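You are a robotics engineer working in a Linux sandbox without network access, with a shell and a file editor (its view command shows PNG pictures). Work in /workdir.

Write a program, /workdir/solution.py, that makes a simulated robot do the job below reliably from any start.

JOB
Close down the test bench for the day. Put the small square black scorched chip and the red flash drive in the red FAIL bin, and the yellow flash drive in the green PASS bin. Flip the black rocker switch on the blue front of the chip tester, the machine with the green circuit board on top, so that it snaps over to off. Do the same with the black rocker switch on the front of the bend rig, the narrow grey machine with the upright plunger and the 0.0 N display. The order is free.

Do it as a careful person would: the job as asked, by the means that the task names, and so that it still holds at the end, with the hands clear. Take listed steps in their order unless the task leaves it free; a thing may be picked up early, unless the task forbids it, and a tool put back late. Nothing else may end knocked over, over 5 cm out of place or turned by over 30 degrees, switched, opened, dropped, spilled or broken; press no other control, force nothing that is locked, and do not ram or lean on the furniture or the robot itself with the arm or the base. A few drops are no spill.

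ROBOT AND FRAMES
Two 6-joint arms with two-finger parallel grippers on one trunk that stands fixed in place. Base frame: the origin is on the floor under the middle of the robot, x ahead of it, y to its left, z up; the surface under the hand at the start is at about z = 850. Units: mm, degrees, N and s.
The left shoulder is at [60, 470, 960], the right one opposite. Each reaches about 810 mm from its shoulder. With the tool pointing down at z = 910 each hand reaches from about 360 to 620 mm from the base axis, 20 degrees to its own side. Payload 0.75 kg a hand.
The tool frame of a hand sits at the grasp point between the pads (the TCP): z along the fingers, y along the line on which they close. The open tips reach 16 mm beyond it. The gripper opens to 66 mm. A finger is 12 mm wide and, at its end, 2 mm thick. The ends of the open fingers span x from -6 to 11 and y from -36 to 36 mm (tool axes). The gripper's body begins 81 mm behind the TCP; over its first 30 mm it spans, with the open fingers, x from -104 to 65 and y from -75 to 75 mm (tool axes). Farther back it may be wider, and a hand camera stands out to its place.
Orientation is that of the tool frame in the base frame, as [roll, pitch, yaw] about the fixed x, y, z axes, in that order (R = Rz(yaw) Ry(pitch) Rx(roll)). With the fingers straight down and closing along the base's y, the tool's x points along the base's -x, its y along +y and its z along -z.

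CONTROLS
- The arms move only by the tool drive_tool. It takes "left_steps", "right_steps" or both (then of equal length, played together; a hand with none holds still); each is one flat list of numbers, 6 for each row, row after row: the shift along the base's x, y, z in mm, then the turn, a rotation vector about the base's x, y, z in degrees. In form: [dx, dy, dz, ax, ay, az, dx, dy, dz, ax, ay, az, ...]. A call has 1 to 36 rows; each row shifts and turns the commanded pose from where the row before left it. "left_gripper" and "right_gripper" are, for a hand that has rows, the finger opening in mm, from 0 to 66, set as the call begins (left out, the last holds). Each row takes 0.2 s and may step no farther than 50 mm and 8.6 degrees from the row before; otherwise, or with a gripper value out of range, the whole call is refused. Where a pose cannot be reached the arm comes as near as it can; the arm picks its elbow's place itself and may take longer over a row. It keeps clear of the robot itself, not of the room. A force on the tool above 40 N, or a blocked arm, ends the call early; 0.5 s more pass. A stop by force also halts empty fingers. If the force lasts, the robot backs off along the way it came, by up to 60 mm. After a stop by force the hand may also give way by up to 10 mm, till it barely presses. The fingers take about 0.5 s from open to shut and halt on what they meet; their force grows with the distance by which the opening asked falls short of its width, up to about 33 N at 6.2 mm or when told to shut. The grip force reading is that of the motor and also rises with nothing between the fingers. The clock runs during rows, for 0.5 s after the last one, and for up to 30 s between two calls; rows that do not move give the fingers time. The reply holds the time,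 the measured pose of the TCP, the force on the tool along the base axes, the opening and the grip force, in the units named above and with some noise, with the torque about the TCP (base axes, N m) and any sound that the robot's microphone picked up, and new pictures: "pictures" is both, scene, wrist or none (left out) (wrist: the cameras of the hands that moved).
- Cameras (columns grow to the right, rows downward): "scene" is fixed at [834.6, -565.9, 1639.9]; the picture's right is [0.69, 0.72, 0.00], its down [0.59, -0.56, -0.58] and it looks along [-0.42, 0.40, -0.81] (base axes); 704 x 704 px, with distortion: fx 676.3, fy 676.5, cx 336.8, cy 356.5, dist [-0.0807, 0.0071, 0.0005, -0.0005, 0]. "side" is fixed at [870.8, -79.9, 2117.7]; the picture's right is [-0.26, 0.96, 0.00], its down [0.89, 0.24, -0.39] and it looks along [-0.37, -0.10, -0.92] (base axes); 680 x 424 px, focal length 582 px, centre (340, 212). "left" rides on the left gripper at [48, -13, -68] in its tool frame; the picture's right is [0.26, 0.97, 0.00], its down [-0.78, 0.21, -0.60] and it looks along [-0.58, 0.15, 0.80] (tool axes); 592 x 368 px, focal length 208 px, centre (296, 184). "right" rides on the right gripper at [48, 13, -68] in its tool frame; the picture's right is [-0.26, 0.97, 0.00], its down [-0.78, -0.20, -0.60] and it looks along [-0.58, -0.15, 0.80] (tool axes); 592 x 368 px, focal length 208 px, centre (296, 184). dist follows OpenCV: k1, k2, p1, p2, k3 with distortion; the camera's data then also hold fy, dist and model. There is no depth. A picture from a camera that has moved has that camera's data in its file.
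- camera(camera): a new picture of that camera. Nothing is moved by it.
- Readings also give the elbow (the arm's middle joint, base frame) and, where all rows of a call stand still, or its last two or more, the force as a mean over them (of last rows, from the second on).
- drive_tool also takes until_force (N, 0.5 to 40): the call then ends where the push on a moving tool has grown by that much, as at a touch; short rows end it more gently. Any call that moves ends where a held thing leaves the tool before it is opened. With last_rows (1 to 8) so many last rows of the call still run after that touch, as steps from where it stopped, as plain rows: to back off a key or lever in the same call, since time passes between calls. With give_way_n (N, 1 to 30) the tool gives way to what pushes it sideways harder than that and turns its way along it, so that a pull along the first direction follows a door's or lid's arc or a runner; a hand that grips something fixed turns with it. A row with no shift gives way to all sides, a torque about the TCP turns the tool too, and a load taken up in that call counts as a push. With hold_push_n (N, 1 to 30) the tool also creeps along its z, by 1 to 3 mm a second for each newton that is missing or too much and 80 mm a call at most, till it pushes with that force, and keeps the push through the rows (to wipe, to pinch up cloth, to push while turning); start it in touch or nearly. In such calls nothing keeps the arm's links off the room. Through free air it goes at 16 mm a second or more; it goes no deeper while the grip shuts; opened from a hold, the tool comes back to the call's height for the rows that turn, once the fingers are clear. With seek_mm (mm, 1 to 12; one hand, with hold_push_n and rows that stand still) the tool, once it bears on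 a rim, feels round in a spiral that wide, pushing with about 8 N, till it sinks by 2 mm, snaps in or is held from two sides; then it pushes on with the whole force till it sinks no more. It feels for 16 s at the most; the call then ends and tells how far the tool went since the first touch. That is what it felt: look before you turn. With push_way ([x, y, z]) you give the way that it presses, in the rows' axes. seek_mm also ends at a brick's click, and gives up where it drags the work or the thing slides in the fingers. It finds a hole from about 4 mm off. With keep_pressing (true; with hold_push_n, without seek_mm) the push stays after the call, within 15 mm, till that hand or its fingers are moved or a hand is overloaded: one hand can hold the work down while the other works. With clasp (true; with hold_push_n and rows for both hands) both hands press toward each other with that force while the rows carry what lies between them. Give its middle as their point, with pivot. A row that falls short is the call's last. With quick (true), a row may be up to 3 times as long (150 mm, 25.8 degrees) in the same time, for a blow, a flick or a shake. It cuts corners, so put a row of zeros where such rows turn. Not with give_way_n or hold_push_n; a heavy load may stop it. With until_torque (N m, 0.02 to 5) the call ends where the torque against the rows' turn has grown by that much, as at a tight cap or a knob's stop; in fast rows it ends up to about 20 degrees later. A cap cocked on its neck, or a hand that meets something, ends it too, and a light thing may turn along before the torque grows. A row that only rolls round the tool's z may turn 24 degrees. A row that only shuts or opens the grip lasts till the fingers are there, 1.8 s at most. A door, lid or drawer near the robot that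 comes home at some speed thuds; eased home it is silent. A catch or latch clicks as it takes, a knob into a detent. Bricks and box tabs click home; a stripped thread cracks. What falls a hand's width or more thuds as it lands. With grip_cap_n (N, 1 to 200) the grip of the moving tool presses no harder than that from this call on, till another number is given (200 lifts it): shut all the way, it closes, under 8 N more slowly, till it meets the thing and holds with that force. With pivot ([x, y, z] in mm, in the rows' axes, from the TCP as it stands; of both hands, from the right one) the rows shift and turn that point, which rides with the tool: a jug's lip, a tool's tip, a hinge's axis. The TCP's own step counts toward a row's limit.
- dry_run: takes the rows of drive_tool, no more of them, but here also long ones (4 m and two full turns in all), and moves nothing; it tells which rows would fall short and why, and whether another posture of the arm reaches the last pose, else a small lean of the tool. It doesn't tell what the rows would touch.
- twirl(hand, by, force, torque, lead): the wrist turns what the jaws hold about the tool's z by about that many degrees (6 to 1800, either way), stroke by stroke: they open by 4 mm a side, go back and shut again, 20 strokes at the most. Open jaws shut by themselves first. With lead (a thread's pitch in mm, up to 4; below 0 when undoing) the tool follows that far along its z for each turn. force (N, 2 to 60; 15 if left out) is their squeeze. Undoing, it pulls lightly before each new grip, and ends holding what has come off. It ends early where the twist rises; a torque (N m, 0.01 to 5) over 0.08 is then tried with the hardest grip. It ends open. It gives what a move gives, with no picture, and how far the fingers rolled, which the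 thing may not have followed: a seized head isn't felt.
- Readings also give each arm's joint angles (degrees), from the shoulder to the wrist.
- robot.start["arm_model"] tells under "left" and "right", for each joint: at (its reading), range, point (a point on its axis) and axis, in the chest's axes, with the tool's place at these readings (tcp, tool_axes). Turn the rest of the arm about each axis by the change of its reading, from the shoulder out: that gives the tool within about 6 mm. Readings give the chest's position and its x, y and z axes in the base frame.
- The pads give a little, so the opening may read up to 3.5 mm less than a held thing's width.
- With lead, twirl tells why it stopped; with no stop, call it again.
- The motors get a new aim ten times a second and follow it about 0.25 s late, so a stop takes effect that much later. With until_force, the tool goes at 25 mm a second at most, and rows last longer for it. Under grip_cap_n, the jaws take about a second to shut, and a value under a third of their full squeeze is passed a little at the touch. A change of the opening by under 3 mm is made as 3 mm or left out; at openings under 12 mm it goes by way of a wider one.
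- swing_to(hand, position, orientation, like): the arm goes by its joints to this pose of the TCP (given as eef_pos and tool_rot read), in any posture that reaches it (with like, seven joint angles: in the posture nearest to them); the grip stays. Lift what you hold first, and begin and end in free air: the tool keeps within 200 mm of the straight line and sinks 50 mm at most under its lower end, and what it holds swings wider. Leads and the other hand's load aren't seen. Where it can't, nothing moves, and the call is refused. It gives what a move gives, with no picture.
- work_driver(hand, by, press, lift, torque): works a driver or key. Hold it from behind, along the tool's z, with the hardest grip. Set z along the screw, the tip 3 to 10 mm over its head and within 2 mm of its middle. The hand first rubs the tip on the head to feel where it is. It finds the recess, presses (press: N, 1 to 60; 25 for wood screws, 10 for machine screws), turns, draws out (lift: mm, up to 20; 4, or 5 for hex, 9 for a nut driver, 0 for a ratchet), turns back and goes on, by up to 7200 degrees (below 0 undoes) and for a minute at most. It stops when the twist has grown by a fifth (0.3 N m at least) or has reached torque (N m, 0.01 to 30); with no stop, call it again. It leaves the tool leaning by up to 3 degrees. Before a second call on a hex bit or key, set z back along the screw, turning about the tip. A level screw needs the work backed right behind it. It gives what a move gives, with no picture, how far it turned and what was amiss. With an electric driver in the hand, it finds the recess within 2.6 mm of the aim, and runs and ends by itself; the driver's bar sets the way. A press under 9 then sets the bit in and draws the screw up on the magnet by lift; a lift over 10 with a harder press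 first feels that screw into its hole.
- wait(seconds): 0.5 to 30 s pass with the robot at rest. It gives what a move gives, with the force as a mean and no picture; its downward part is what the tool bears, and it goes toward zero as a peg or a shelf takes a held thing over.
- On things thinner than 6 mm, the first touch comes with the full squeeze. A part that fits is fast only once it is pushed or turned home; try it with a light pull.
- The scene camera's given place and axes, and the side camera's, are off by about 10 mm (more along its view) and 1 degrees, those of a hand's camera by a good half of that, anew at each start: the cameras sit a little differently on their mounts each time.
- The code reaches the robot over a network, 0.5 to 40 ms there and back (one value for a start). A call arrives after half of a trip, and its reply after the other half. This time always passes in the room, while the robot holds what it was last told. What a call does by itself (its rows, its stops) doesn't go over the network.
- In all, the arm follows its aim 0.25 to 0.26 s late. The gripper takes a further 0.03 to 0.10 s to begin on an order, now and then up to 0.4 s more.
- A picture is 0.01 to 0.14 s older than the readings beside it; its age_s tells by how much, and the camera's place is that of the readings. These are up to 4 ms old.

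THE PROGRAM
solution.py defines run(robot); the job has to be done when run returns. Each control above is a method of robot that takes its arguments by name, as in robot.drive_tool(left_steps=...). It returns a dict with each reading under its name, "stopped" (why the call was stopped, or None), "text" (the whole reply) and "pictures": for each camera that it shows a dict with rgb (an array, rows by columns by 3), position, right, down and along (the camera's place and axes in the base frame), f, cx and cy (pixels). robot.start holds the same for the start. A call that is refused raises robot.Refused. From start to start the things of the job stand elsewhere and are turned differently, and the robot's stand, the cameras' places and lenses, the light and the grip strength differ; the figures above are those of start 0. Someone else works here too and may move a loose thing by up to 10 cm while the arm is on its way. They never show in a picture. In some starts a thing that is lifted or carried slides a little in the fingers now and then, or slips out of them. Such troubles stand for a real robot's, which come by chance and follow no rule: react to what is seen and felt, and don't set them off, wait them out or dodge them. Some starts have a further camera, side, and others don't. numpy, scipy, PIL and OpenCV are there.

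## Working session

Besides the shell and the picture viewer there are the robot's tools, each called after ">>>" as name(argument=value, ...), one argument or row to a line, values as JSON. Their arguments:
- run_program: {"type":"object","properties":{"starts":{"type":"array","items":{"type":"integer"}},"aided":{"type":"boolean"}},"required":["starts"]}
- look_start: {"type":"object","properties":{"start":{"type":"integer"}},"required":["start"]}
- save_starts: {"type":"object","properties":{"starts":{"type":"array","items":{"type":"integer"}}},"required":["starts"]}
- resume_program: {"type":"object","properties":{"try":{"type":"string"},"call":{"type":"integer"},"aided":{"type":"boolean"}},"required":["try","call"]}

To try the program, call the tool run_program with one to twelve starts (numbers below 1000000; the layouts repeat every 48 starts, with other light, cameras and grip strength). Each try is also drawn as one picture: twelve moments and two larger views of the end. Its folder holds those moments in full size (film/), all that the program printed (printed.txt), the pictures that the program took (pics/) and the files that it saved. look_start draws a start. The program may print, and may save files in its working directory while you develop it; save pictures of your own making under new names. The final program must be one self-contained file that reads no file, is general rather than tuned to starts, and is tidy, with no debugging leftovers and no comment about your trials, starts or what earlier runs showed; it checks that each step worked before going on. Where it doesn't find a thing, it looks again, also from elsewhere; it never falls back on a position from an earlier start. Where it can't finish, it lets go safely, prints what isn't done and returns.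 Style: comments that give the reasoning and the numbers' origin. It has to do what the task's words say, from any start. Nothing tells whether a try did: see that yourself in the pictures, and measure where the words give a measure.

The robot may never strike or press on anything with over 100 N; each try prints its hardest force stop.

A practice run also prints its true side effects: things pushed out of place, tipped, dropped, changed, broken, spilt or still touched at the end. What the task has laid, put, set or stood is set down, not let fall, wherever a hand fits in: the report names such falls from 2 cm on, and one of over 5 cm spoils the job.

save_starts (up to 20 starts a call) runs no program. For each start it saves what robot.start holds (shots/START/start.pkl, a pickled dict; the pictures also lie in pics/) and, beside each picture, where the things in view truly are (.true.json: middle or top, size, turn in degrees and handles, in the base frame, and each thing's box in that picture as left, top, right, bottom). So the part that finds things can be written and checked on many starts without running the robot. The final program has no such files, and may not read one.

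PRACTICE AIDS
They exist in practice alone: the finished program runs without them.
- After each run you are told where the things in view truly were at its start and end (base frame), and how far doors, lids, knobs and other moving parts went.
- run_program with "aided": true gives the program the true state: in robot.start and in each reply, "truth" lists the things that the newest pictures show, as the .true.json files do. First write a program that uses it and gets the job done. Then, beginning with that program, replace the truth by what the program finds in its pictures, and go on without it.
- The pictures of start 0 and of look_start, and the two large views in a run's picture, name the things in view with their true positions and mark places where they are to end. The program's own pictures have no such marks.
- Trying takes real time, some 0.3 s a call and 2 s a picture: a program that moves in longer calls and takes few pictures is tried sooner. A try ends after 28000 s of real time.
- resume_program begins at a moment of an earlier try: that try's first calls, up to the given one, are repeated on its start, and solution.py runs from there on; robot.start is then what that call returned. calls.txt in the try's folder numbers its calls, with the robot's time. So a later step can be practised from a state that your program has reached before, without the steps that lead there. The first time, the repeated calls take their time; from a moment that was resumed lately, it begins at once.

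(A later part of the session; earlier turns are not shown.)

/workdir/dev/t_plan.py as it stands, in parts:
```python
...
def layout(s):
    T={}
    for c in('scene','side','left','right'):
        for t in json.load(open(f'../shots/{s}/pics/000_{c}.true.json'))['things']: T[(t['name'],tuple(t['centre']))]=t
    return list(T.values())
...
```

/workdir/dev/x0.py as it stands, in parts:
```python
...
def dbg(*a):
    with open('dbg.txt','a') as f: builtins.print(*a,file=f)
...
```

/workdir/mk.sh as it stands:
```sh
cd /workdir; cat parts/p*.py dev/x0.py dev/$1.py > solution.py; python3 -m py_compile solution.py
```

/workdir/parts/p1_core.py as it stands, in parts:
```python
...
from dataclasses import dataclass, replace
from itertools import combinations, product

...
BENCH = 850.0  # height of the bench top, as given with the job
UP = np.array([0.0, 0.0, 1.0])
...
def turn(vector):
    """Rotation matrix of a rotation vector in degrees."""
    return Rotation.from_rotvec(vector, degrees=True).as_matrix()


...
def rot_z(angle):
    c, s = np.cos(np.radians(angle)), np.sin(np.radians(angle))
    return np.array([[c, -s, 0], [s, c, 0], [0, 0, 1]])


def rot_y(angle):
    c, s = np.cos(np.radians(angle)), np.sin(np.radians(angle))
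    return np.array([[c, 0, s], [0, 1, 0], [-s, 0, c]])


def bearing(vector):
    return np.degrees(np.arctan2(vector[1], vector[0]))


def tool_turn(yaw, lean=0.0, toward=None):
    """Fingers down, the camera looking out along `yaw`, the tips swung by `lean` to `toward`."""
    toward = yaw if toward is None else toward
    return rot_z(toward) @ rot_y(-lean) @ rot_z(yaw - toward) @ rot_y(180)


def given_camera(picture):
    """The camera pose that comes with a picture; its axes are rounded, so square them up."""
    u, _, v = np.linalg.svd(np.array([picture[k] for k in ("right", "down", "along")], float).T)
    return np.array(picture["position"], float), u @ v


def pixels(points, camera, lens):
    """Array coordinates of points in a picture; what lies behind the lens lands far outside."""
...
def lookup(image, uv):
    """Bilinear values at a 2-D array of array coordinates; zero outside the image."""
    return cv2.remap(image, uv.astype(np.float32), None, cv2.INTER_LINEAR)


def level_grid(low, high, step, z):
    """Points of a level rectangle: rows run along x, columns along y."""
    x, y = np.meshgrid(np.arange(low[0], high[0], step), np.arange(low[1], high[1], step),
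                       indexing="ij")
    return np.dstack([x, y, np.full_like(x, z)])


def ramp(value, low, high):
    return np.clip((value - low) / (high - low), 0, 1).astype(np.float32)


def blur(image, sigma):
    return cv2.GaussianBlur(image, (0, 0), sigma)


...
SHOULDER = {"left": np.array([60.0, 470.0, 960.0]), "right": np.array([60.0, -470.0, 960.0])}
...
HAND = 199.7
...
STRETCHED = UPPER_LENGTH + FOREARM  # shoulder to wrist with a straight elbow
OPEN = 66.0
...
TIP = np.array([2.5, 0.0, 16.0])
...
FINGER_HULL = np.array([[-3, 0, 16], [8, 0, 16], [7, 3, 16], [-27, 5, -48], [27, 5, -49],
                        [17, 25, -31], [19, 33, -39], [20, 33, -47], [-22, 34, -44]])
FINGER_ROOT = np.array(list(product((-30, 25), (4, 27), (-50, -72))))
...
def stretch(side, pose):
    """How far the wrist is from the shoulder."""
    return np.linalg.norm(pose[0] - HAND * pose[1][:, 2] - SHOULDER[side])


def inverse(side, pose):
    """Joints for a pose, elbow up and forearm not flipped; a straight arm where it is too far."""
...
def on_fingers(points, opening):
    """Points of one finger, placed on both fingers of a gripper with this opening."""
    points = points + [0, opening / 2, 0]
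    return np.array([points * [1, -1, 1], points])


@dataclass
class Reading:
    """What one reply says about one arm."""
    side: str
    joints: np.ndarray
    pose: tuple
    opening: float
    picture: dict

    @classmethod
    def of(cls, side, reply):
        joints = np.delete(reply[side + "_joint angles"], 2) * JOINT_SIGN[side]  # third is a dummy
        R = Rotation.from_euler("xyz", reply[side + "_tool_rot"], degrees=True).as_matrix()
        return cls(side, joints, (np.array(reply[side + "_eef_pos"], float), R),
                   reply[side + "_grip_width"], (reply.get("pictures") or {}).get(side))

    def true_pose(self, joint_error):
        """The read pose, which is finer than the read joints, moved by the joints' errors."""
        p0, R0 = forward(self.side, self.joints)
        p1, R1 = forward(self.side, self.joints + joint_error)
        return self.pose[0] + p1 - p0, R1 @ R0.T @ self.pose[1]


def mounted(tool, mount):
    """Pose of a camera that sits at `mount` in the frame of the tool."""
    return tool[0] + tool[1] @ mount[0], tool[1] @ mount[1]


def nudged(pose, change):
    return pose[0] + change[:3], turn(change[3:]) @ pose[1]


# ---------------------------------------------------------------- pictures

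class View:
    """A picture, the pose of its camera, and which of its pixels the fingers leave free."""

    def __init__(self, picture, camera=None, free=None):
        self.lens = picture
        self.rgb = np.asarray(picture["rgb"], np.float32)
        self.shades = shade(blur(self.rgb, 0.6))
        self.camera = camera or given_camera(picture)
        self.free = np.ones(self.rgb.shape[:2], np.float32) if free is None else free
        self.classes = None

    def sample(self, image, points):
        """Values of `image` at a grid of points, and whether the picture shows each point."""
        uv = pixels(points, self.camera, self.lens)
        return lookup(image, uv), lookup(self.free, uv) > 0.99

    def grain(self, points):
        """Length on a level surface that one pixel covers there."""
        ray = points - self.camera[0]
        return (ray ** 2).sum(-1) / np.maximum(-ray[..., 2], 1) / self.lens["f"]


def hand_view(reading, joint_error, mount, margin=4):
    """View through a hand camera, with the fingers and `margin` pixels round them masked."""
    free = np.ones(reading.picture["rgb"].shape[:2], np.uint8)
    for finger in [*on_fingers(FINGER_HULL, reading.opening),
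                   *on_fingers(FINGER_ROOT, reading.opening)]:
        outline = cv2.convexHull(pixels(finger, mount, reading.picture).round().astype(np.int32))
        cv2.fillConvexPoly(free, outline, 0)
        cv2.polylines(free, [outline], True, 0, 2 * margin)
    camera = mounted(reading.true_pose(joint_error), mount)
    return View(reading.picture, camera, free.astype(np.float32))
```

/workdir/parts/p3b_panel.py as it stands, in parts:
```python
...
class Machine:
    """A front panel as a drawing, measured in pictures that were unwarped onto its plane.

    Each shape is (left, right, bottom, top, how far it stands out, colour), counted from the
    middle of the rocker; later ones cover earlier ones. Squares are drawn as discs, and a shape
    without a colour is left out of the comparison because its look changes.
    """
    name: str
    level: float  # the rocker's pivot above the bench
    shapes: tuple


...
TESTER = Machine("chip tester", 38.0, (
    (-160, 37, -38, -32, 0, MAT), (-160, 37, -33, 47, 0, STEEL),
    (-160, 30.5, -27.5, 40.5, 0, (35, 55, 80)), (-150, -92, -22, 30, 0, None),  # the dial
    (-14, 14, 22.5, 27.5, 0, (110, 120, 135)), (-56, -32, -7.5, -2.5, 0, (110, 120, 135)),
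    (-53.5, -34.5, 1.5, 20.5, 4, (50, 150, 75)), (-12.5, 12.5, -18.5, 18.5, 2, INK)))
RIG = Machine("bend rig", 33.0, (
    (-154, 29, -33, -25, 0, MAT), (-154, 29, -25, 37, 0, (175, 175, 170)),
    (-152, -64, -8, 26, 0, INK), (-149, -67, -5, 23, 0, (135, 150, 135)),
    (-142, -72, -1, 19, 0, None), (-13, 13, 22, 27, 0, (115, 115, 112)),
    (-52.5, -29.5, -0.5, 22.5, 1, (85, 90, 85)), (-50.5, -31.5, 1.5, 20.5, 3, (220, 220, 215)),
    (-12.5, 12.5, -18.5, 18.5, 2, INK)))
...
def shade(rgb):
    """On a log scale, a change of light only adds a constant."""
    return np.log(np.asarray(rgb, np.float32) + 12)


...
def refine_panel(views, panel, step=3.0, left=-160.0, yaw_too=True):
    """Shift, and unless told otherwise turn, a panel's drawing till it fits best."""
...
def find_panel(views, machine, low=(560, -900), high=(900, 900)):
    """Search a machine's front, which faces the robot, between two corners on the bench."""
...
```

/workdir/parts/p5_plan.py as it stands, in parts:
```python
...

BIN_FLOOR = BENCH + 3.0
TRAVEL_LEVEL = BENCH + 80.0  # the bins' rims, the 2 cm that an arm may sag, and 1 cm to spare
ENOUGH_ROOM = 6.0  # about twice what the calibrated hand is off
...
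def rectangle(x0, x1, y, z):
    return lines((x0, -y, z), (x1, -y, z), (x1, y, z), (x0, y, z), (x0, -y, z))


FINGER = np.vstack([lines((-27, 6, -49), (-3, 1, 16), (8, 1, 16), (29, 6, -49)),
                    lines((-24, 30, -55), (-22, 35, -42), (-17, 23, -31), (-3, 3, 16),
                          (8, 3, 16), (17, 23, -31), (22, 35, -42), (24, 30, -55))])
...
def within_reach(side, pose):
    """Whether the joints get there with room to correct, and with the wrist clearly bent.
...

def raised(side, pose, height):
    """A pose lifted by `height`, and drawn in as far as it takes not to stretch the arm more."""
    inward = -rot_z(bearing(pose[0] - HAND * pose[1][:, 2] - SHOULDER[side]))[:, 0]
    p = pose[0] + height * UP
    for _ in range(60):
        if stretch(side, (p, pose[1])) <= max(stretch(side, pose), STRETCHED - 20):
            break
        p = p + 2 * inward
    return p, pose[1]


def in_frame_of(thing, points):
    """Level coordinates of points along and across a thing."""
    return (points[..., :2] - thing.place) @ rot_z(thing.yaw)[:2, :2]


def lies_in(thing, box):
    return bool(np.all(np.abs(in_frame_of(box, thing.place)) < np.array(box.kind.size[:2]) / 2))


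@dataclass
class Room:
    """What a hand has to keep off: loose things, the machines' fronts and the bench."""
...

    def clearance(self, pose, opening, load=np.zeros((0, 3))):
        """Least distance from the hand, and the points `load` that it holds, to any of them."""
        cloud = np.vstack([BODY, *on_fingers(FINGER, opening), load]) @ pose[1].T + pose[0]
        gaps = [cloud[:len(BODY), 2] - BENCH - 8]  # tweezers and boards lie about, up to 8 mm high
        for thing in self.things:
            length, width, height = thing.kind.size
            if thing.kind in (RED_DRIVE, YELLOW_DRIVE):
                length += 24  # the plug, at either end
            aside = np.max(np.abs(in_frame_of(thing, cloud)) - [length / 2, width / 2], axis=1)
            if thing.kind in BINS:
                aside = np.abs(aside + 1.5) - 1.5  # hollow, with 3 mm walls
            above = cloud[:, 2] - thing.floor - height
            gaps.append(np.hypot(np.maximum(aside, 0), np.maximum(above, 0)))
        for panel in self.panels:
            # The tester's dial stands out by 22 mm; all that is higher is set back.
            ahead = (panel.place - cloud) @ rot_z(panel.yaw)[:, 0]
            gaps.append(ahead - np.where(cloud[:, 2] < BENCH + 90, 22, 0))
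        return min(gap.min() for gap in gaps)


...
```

```bash
cd /workdir
python3 - <<'E'
s=open('parts/p1_core.py').read()
a=s.index('class View:')
s=s[:a]+'''class View:
    """A picture, the pose of its camera, and which of its pixels the fingers leave free."""

    def __init__(self, picture, camera=None, free=None, mat=None):
        self.lens = picture
        self.rgb = np.asarray(picture["rgb"], np.float32)
        self.camera = camera or given_camera(picture)
        self.free = np.ones(self.rgb.shape[:2], np.float32) if free is None else free
        self.mat = mat  # the colour of the bench mat in this camera, if it is known already

    @cached_property
    def shades(self):
        return shade(blur(self.rgb, 0.6))

    @cached_property
    def classes(self):
        return colour_classes(self.rgb, mat_colour([self]) if self.mat is None else self.mat)

    def sample(self, image, points):
        """Values of `image` at a grid of points, and whether the picture shows each point."""
        uv = pixels(points, self.camera, self.lens)
        return lookup(image, uv), lookup(self.free, uv) > 0.99

    def grain(self, points):
        """Length on a level surface that one pixel covers there."""
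        ray = points - self.camera[0]
        return (ray ** 2).sum(-1) / np.maximum(-ray[..., 2], 1) / self.lens["f"]


def hand_view(reading, joint_error, mount, mat=None):
    """View through a hand camera, with the fingers and four pixels round them masked."""
    free = np.ones(reading.picture["rgb"].shape[:2], np.uint8)
    for hull in (FINGER_HULL, FINGER_ROOT):
        for part in on_fingers(hull, reading.opening):
            outline = cv2.convexHull(pixels(part, mount, reading.picture).round().astype(np.int32))
            cv2.fillConvexPoly(free, outline, 0)
            cv2.polylines(free, [outline], True, 0, 8)
    camera = mounted(reading.true_pose(joint_error), mount)
    return View(reading.picture, camera, free.astype(np.float32), mat)
'''
s=s.replace("from itertools","from functools import cached_property\nfrom itertools")
open('parts/p1_core.py','w').write(s)
E
cat > parts/p3a_see.py <<'E'


# ---------------------------------------------------------------- finding loose things

@dataclass(frozen=True)
class Kind:
    """A box-shaped thing, and the nested rectangles that it shows from above.

    A zone is (length, width, colour class, least share of that class), from the inside out;
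    a minus before the class means anything else. Sizes are measured in unwarped pictures.
    """
    name: str
    size: tuple  # length, width, height
    step: float  # cell size that still resolves the zones
    zones: tuple
    overturned: tuple = ()  # other sets of zones, for how it may lie after a fall


def drive_kind(colour):
    """A pale label on a coloured body; the size leaves out the 12 mm plug."""
    around = (61, 35, "-" + colour, 0.45)
    return Kind(colour + " flash drive", (46, 19, 9), 1.5,
                ((33, 12, "pale", 0.3), (45, 19, colour, 0.25), around),
                (((44, 17, colour, 0.5), around),))


def bin_kind(name, colour):
    return Kind(name, (160, 110, 50), 5.0,
                ((160, 110, colour, 0.45), (188, 138, "-" + colour, 0.6)))


CHIP = Kind("scorched chip", (27, 27, 3), 2.5, ((25, 25, "black", 0.4), (47, 47, "ground", 0.65)),
            tuple(((26, 26, "-" + c, 0.5), (47, 47, c, 0.7)) for c in ("mat", "red")))
RED_DRIVE, YELLOW_DRIVE = drive_kind("red"), drive_kind("yellow")
FAIL_BIN, PASS_BIN = bin_kind("FAIL bin", "red"), bin_kind("PASS bin", "leaf")
BINS = (FAIL_BIN, PASS_BIN)
BIN_FLOOR = BENCH + 3.0
SURE = 0.6  # a whole thing scores 0.7 to 0.9, the things that look most like one up to 0.6
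MAT_COLOUR = np.array([60.0, 115.0, 98.0], np.float32)  # the bench mat under white light
WORK_AREA = (np.array([170.0, -850.0]), np.array([820.0, 850.0]))  # all that the arms can reach


@dataclass
class Found:
    kind: Kind
    place: np.ndarray  # middle of its footprint, x and y
    yaw: float  # direction of its length
    score: float  # 1 for a whole, sharp outline
    floor: float = BENCH
    view: View = None


def mat_colour(views):
    """The mat fills much of every wide picture, so it serves as the white balance."""
    samples = [view.sample(view.rgb, level_grid(*WORK_AREA, 8.0, BENCH)) for view in views]
    colours = np.vstack([colours[shown] for colours, shown in samples])
    r, g, b = colours.T
    teal = colours[(g > 1.25 * r) & (b > 0.7 * g) & (b < 1.12 * g) & (g > 30)]
    return np.median(teal, axis=0) if len(teal) > 50 else MAT_COLOUR


def surroundings(image):
    """Median, over a patch far larger than the chip, of an image that runs from 0 to 1."""
    small = (np.clip(cv2.resize(image, None, fx=0.25, fy=0.25), 0, 1) * 255).astype(np.uint8)
    return cv2.resize(cv2.medianBlur(small, 41), image.shape[::-1]) / 255


def colour_classes(rgb, mat):
    """Maps from 0 to 1 of how well each pixel fits each colour class."""
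    gain = MAT_COLOUR / mat
    # Glare greys the mat, which is no colour cast: take over only part of the red ratio.
    gain[0] = np.sqrt(gain[0] * gain[1] * gain[1] / gain[2])
    r, g, b = (blur(rgb, 0.6) * gain).transpose(2, 0, 1)
    bright = np.maximum(np.maximum(r, g), b) + 8  # 8 levels keep noise down in the dark
    vivid = (bright - 8 - np.minimum(np.minimum(r, g), b)) / bright
    green = (g - r) / bright
    blueness = (b - r) / np.maximum(g - r, 4)  # 0.7 on the mat, whatever the glare
    lit = np.maximum(surroundings(bright / 400) * 400, MAT_COLOUR[1])
    classes = {
        "red": ramp((r - g) / bright, 0.12, 0.32) * ramp((g - b) / bright, 0.25, 0.12),
        "yellow": ramp((g - b) / bright, 0.15, 0.38) * ramp(r / (g + 1), 0.75, 0.95),
        "leaf": ramp(green, 0.04, 0.12) * ramp(blueness, 0.58, 0.33),
        "mat": ramp(green, 0.08, 0.2) * ramp(np.abs(blueness - 0.7), 0.35, 0.2),
        "pale": ramp(vivid, 0.38, 0.2),
        # In glare the chip is as bright as the mat, but it stays the duller of the two.
        "black": ramp(vivid / (surroundings(vivid) + 0.02), 0.8, 0.45)
        * ramp(bright / lit, 1.5, 1.1),
    }
    ground = np.max([classes[colour] for colour in ("mat", "red", "leaf")], axis=0)
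    return classes | {"ground": ground * (1 - classes["black"])}


def box_kernel(length, width, yaw, step, size):
    """Soft-edged mask of a turned rectangle, on a square grid of `size` cells."""
    x, y = np.meshgrid(*[(np.arange(size) - size // 2) * step] * 2, indexing="ij")
    c, s = np.cos(np.radians(yaw)), np.sin(np.radians(yaw))
    outside = np.maximum(np.abs(c * x + s * y) - length / 2, np.abs(c * y - s * x) - width / 2)
    return ramp(outside, step / 2, -step / 2)


def evidence(view, kind, colour, grid):
    """One colour class over a grid on the floor, for a thing this high; a half where unseen."""
    layers = []
    # Unwarped at the level of its foot, a bin smears away from the camera, and at the level of
    # its rim toward it; what both have in common is its exact footprint.
    for height in [kind.size[2]] + [0] * (kind in BINS):
        points = grid + height * UP
        layer, shown = view.sample(view.classes[colour.lstrip("-")], points)
        layers.append(np.where(shown & (view.grain(points) < 2.3 * kind.step), layer, 0.5))
    layer = np.min(layers, axis=0).astype(np.float32)
    return 1 - layer if colour.startswith("-") else layer


def search_box(view, kind, zones, low, high, floor, step, yaws, avoid=()):
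    """Best place and yaw of a thing. All zones must fit, so their scores multiply."""
    rim = int(np.hypot(*zones[-1][:2]) / 2 / step) + 1
    grid = level_grid(low - rim * step, high + (rim + 1) * step, step, floor)
    maps = [evidence(view, kind, zone[2], grid) for zone in zones]
    places = grid[rim:-rim, rim:-rim, :2]
    allowed = np.ones(places.shape[:2], np.float32)
    for place in avoid:
        allowed *= np.linalg.norm(places - place, axis=2) > kind.size[0]
    best = None
    for yaw in yaws:
        score, inner = allowed, 0
        for (length, width, _, least), layer in zip(zones, maps):
            box = box_kernel(length, width, yaw, step, 2 * rim + 1)
            share = cv2.matchTemplate(layer, (box - inner) / np.sum(box - inner), cv2.TM_CCORR)
            score, inner = score * ramp(share, least, 1), box
        cell = np.unravel_index(score.argmax(), score.shape)
        fit = float(score[cell]) ** (1 / len(zones))
        if best is None or fit > best.score:
            best = Found(kind, places[cell], yaw, fit, floor, view)
    return best


def find_thing(view, kind, near=None, radius=0.0, floor=BENCH, zones=None, avoid=()):
    """The best fit for a thing in one view, within `radius` of `near` or anywhere in reach."""
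    low, high = WORK_AREA if near is None else (near - radius, near + radius)
    zones, step = zones or kind.zones, kind.step
    yaws = np.arange(0, 90 if kind is CHIP else 180, 10.0)
    coarse = search_box(view, kind, zones, low, high, floor, step, yaws, avoid)
    if coarse.score == 0:
        return coarse
    return search_box(view, kind, zones, coarse.place - 1.5 * step, coarse.place + 1.5 * step,
                      floor, step / 5, coarse.yaw + np.arange(-9, 9.1, 1.0))


def in_frame_of(thing, points):
    """Level coordinates of points along and across a thing."""
    return (points[..., :2] - thing.place) @ rot_z(thing.yaw)[:2, :2]


def beyond_outline(thing, points):
    """How far points lie outside a thing's footprint; below zero inside it."""
    return np.max(np.abs(in_frame_of(thing, points)) - np.array(thing.kind.size[:2]) / 2, axis=-1)


def bin_is_there(view, box):
    """Whether the part of a bin that a close view shows is where it was measured before."""
    grid = level_grid(box.place - 130, box.place + 130, 3.0, BENCH)
    colour, beyond = evidence(view, box.kind, box.kind.zones[0][2], grid), beyond_outline(box, grid)
    seen = colour != 0.5
    inside, outside = colour[seen & (beyond < -8)], colour[seen & (beyond > 8) & (beyond < 25)]
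    return len(inside) > 60 and inside.mean() > 0.65 and np.sum(outside) < 20 + 0.15 * len(outside)


def mat_share(view, points):
    """Share of some points on the bench that is not seen to be anything but bare mat."""
    mat, shown = view.sample(view.classes["mat"], points.reshape(1, -1, 3))
    return np.mean(np.where(shown, mat, 1))


def richest_patch(view):
    """The part of the bench, short of the machines, with the most corners to calibrate on."""
    grid = level_grid(WORK_AREA[0], (700, WORK_AREA[1][1]), 2.0, BENCH)
    image, shown = view.sample(view.shades[..., 1], grid)
    mat = view.sample(view.classes["mat"], grid)[0] * shown
    among_mat = (cv2.erode(shown.astype(np.uint8), np.ones((9, 9))) > 0) * (blur(mat, 25) > 0.25)
    corners = np.minimum(cv2.cornerMinEigenVal(image, 5) ** 0.5, 0.08) * among_mat
    richness = blur(corners.astype(np.float32), 35)
    return grid[np.unravel_index(richness.argmax(), richness.shape)][:2]
E
python3 - <<'E'
s=open('/workdir/parts/p3b_panel.py').read()
s=s.replace('''    shapes: tuple
''','''    display: tuple  # left, right, bottom, top of the lettering that goes out with the power
    shapes: tuple
''').replace('38.0, (\n','38.0, (-246, -180, 0, 20), (\n').replace('33.0, (\n','33.0, (-141, -75, 1, 17), (\n')
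s+='''

def on_panel(panel, u, z):
    """Points of a panel's face, u to the right of the rocker's middle and z above it."""
    return panel.place + np.stack([np.zeros_like(u), -u, z], -1) @ rot_z(panel.yaw).T


def lettering(view, panel):
    """Contrast of fine strokes on a machine's display, or None where it is mostly hidden."""
    u0, u1, z0, z1 = panel.machine.display
    points = on_panel(panel, *np.meshgrid(np.arange(u0, u1, 1.0), np.arange(z0, z1, 1.0)))
    light, shown = view.sample(view.shades[..., 1], points)
    whole = shown.all(axis=0)
    if whole.mean() < 0.6:
        return None
    # Letters change from column to column; the frame and glare hardly do.
    columns = blur(light[:, whole], 1.0)
    return float(np.median(np.std(columns - cv2.blur(columns, (15, 1)), axis=1)))
'''
open('/workdir/parts/p3b_panel.py','w').write(s)

s=open('/workdir/parts/p5_plan.py').read()
s=s.replace("BIN_FLOOR = BENCH + 3.0\n","")
a=s.index('def raised'); b=s.index('@dataclass\nclass Room')
s=s[:a]+'''def raised(side, pose, height):
    """A pose lifted by `height`, mostly back along the fingers, which keeps their aim in view,
    and drawn in as far as it takes not to stretch the arm more."""
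    fingers = pose[1][:, 2]
    inward = -rot_z(bearing(pose[0] - HAND * fingers - SHOULDER[side]))[:, 0]
    p = pose[0] + height * (0.3 * UP + 0.7 * fingers / min(fingers[2], -0.5))
    for _ in range(60):
        if stretch(side, (p, pose[1])) <= max(stretch(side, pose), STRETCHED - 20):
            break
        p = p + 2 * inward
    return p, pose[1]


def between(a, b, share):
    """A pose on the straight line between two with the same orientation."""
    return a[0] + share * (b[0] - a[0]), a[1]


NO_LOAD = np.zeros((0, 3))


'''+s[b:]
s=s.replace("load=np.zeros((0, 3))","load=NO_LOAD")
s=s.replace('''            length, width, height = thing.kind.size
            if thing.kind in (RED_DRIVE, YELLOW_DRIVE):
                length += 24  # the plug, at either end
            aside = np.max(np.abs(in_frame_of(thing, cloud)) - [length / 2, width / 2], axis=1)
''','''            aside = np.max(np.abs(in_frame_of(thing, cloud)) - half_size(thing.kind), axis=1)
''').replace("thing.floor - height","thing.floor - thing.kind.size[2]")
s=s.replace('''@dataclass
class Room''','''def half_size(kind):
    """Half the length and width of a thing; a drive's plug may be at either end."""
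    return np.array(kind.size[:2]) / 2 + [12 * (kind in (RED_DRIVE, YELLOW_DRIVE)), 0]


@dataclass
class Room''')
a=s.index('@dataclass\nclass Plan')
s=s[:a]+'''@dataclass
class Plan:
    """A pose down at the work, and the one at travel level from which it is reached."""
    cost: float
    pose: tuple
    above: tuple
    opening: float

    def gap(self, room, load=NO_LOAD):
        """The tightest place on the way down; one that is too tight ends the search."""
        gap = np.inf
        for share in (0, 0.25, 0.5, 0.75):
            if gap > ENOUGH_ROOM / 2:
                pose = between(self.pose, self.above, share)
                gap = min(gap, room.clearance(pose, self.opening, load))
        return gap


def best_plan(side, room, hands, spots, load=NO_LOAD):
    """The cheapest pair of a hand (cost, orientation, opening) and a spot (cost, x, y, z) that
    fits, with the fingertips over the spot and the lowest point at its height; or None.

    A stretched arm is hard to steer, and a tight fit leaves nothing for errors: both cost extra.
    """
    spots, choices = np.array(spots), []
    for cost, R, opening in hands:
        fingers = on_fingers(FINGER, opening).reshape(-1, 3)
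        # A leaning finger stands on one corner of its end, and that is where it grips.
        tips = R @ (TIP + [4 * np.clip(-4 * R[2, 0], -1, 1), 0, 0])
        places = spots[:, 1:] - [tips[0], tips[1], np.min(np.vstack([fingers, load]) @ R[2])]
        far = np.linalg.norm(places - HAND * R[:, 2] - SHOULDER[side], axis=1)
        costs = cost + spots[:, 0] + 0.8 * np.maximum(far - 565, 0)
        choices += [(c, p, R, opening) for c, p, d in zip(costs, places, far) if d < STRETCHED - 6]
    best = None
    for cost, p, R, opening in sorted(choices, key=lambda choice: choice[0])[:4000]:
        if best and cost >= best.cost:
            break
        if room.clearance((p, R), opening, load) < ENOUGH_ROOM or not within_reach(side, (p, R)):
            continue
        low = p[2] + np.min(np.vstack([TIP, load]) @ R[2])
        plan = Plan(cost, (p, R), raised(side, (p, R), TRAVEL_LEVEL - low), opening)
        gap = plan.gap(room, load)
        plan.cost += 4 * max(18 - gap, 0) + abs(inverse(side, plan.pose)[5]) / 12
        if gap > ENOUGH_ROOM and within_reach(side, plan.above):
            best = plan if best is None or plan.cost < best.cost else best
    return best


def clutter(thing, yaw, opening):
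    """Share of the bench beside a thing, where the fingertips come down, that is not bare."""
    if thing.view is None or thing.floor != BENCH:
        return 0.0
    strip = level_grid((-9, thing.kind.size[1] / 2 + 5), (9.1, opening / 2 + 8), 2.0, 0.0)
    strips = np.array([strip, strip * [1, -1, 1]]) @ rot_z(yaw).T
    return 1 - mat_share(thing.view, strips + np.r_[thing.place, BENCH])


def plan_grasp(side, room, thing):
    """Pinch a thing across its width, with both fingertips down on what it lies on.

    The hand may lean about the line on which the fingers close. Last resorts for reach and room
    are to meet the thing askew, which the fingers straighten out, and, for the thicker drives,
    to lean a little sideways.
    """
    hands = []
    turns = range(0, 360, 90 if thing.kind is CHIP else 180)
    sideways = (0,) if thing.kind is CHIP else (0, -7, 7)
    for quarter, skew, spare in product(turns, (0, -12, 12, -24, 24), (24, 12)):
        yaw, opening = thing.yaw + quarter + skew, thing.kind.size[1] + spare + abs(skew) / 3
        cost = 2 * abs(skew) + 2 * (24 - spare) + 150 * clutter(thing, yaw, opening)
        for lean, roll in product(range(-30, 51, 5), sideways):
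            R = turn(roll * rot_z(yaw)[:, 0]) @ tool_turn(yaw, lean)
            hands.append((cost + lean ** 2 / 30 + 3 * abs(roll), R, opening))
    return best_plan(side, room, hands, [(0, *thing.place, thing.floor)])


@dataclass
class Load:
    """A thing in the hand: its outline, and the way that was up, both in the tool frame."""
    kind: Kind
    outline: np.ndarray
    up: np.ndarray

    @classmethod
    def of(cls, thing, pose):
        x, y = half_size(thing.kind)
        flat = rectangle(-x, x, y, 0) @ rot_z(bearing(pose[1][:, 1]) + 90).T
        outline = (flat + np.r_[thing.place, thing.floor] - pose[0]) @ pose[1]
        return cls(thing.kind, outline, UP @ pose[1])


def plan_release(side, room, spots, load):
    """Set a load down, about level, on one of the spots, with room to open the fingers."""
    toward = bearing(np.array(spots[0][1:]) - SHOULDER[side])
    hands = []
    for yaw, lean, roll in product(range(-90, 91, 15), range(0, 46, 5), (0, -15, 15)):
        R = turn(roll * rot_z(toward + yaw)[:, 0]) @ tool_turn(toward + yaw, lean)
        tilt = np.degrees(np.arccos(min(R[2] @ load.up, 1)))
        if tilt < 32:
            hands.append((lean / 3 + tilt ** 2 / 15, R, load.kind.size[1] + 12))
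    return best_plan(side, room, hands, spots, load.outline)


def spots_in(box):
    """Places in a bin, the middle preferred; far out, a load may be let go 8 mm up."""
    offsets = product(range(-54, 55, 18), (0, -14, 14, -28, 28), (0, 8))
    return sorted((np.hypot(x / 2, y) / 3 + 4 * z,
                   *(np.r_[box.place, BIN_FLOOR] + rot_z(box.yaw) @ [x, y, z]))
                  for x, y, z in offsets)


def viewpoint(side, room, target, height=300.0, yaw=0.0, lean=0.0, toward=0.0, aim=17.0):
    """A pose whose camera is `height` over the bench and has `target` in the clear.

    The fingertips lie 24 degrees off the tool's z, as the camera sees them; `aim` is that angle
    for the target. Yaw and the way of the lean count from the arm's own direction. For far
    targets the hand stays back and leans out more.
    """
    way = bearing(target - SHOULDER[side])
    for more in range(0, 61, 5):
        R = rot_z(way) @ rot_y(-more) @ tool_turn(yaw, lean, toward)
        ray = R @ rot_y(-aim)[:, 2]
        if ray[2] < -0.25:
            pose = target + ray * (BENCH + height - target[2]) / ray[2] - R @ [48, 0, -68], R
            if (within_reach(side, pose) and stretch(side, pose) < 570
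                    and inverse(side, pose)[4] > 25 and room.clearance(pose, OPEN) > 30):
                return pose
    return None


NOSE = np.array([-3.0, 0.0, 16.0])  # the edge of the shut fingertips that leads in a push


def pressing_pose(side, nose, bend=15.0):
    """The hand pointing out along the arm with its nose at a point, as level as a wrist bend of
    `bend` allows. Near full stretch the shoulder's stop at 70 degrees leaves less bend."""
    way = nose - SHOULDER[side]
    bend = min(bend, np.interp(np.hypot(*way[:2]), (700, 785, 803), (45, 15, 7)))
    for lean in np.arange(74, 20, -0.25):
        R = tool_turn(bearing(way), lean)
        if inverse(side, (nose - R @ NOSE, R))[4] >= bend:
            break
    return nose - R @ NOSE, R
'''
open('/workdir/parts/p5_plan.py','w').write(s)
E
cd dev; cat > t_misc.py <<'E'
from t_plan import *
for s in range(40):
    o=pickle.load(open(f'../shots/{s}/start.pkl','rb')); T=layout(s); b=np.mean([t['centre'][:2] for t in T if t['name']=='test board'],0)
    print((richest_patch(View(o['pictures']['scene']))-b).astype(int),end=' ')
print()
for run in('006_start0','006_start6'):
    L,C=pickle.load(open(f'../runs/{run}/log.pkl','rb')); e,m=C['right']
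    V={i:hand_view(Reading.of('right',o),e,m) for i,(t,k,o) in enumerate(L) if i and (o.get('pictures') or {}).get('right')}
    for M in(RIG,TESTER):
        P=find_panel(list(V.values())[:6],M)
        print(run,M.name,{i:round(l,2) for i,v in V.items() if (l:=lettering(v,refine_panel([v],P))) is not None})
E
python3 t_misc.py
```

```text
[-349  784] [-408  293] [-9223372036854775808 -9223372036854775808] [-218   90] [-180  339] [-234 -499] [  27 -560] [19 10] [-221 -454] [-9223372036854775808 -9223372036854775808] [ 77 -11] [  5 -34] [-451  470] [120 -24] [161  -9] [-380 -478] [57 11] [-442  413] [-217 -397] [36 -9] [-241  192] [97 24] [-447  362] [-332  388] [-283  188] [153 -24] [ -407 -1066] [21 -1] [-395  275] [58 -9] [-392 -581] [  5 -24] [-415  380] [-307  300] [-444  320] [-395  186] [14 -5] [-380  379] [  9 -15] [93 49] 
006_start0 bend rig {4: 0.2, 6: 0.21, 10: 0.19, 14: 0.14, 26: 0.48, 27: 0.0, 32: 0.0, 37: 0.0, 46: 0.24, 51: 0.01}
006_start0 chip tester {6: 0.04, 37: 0.2, 46: 0.09, 51: 0.01}
006_start6 bend rig {4: 0.23, 6: 0.24, 10: 0.24, 14: 0.17, 17: 0.42, 30: 0.0, 35: 0.14, 37: 0.19, 44: 0.07, 45: 0.24, 48: 0.14, 50: 0.01}
006_start6 chip tester {6: 0.06, 35: 0.21, 37: 0.22, 44: 0.25, 45: 0.24, 48: 0.02, 50: 0.02}<string>:539: RuntimeWarning: invalid value encountered in sqrt
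numpy/_core/fromnumeric.py:3860: RuntimeWarning: Mean of empty slice.
  return _methods._mean(a, axis=axis, dtype=dtype,
numpy/_core/_methods.py:144: RuntimeWarning: invalid value encountered in scalar divide
  ret = ret.dtype.type(ret / rcount)
/workdir/dev/t_misc.py:4: RuntimeWarning: invalid value encountered in cast
  print((richest_patch(View(o['pictures']['scene']))-b).astype(int),end=' ')
```

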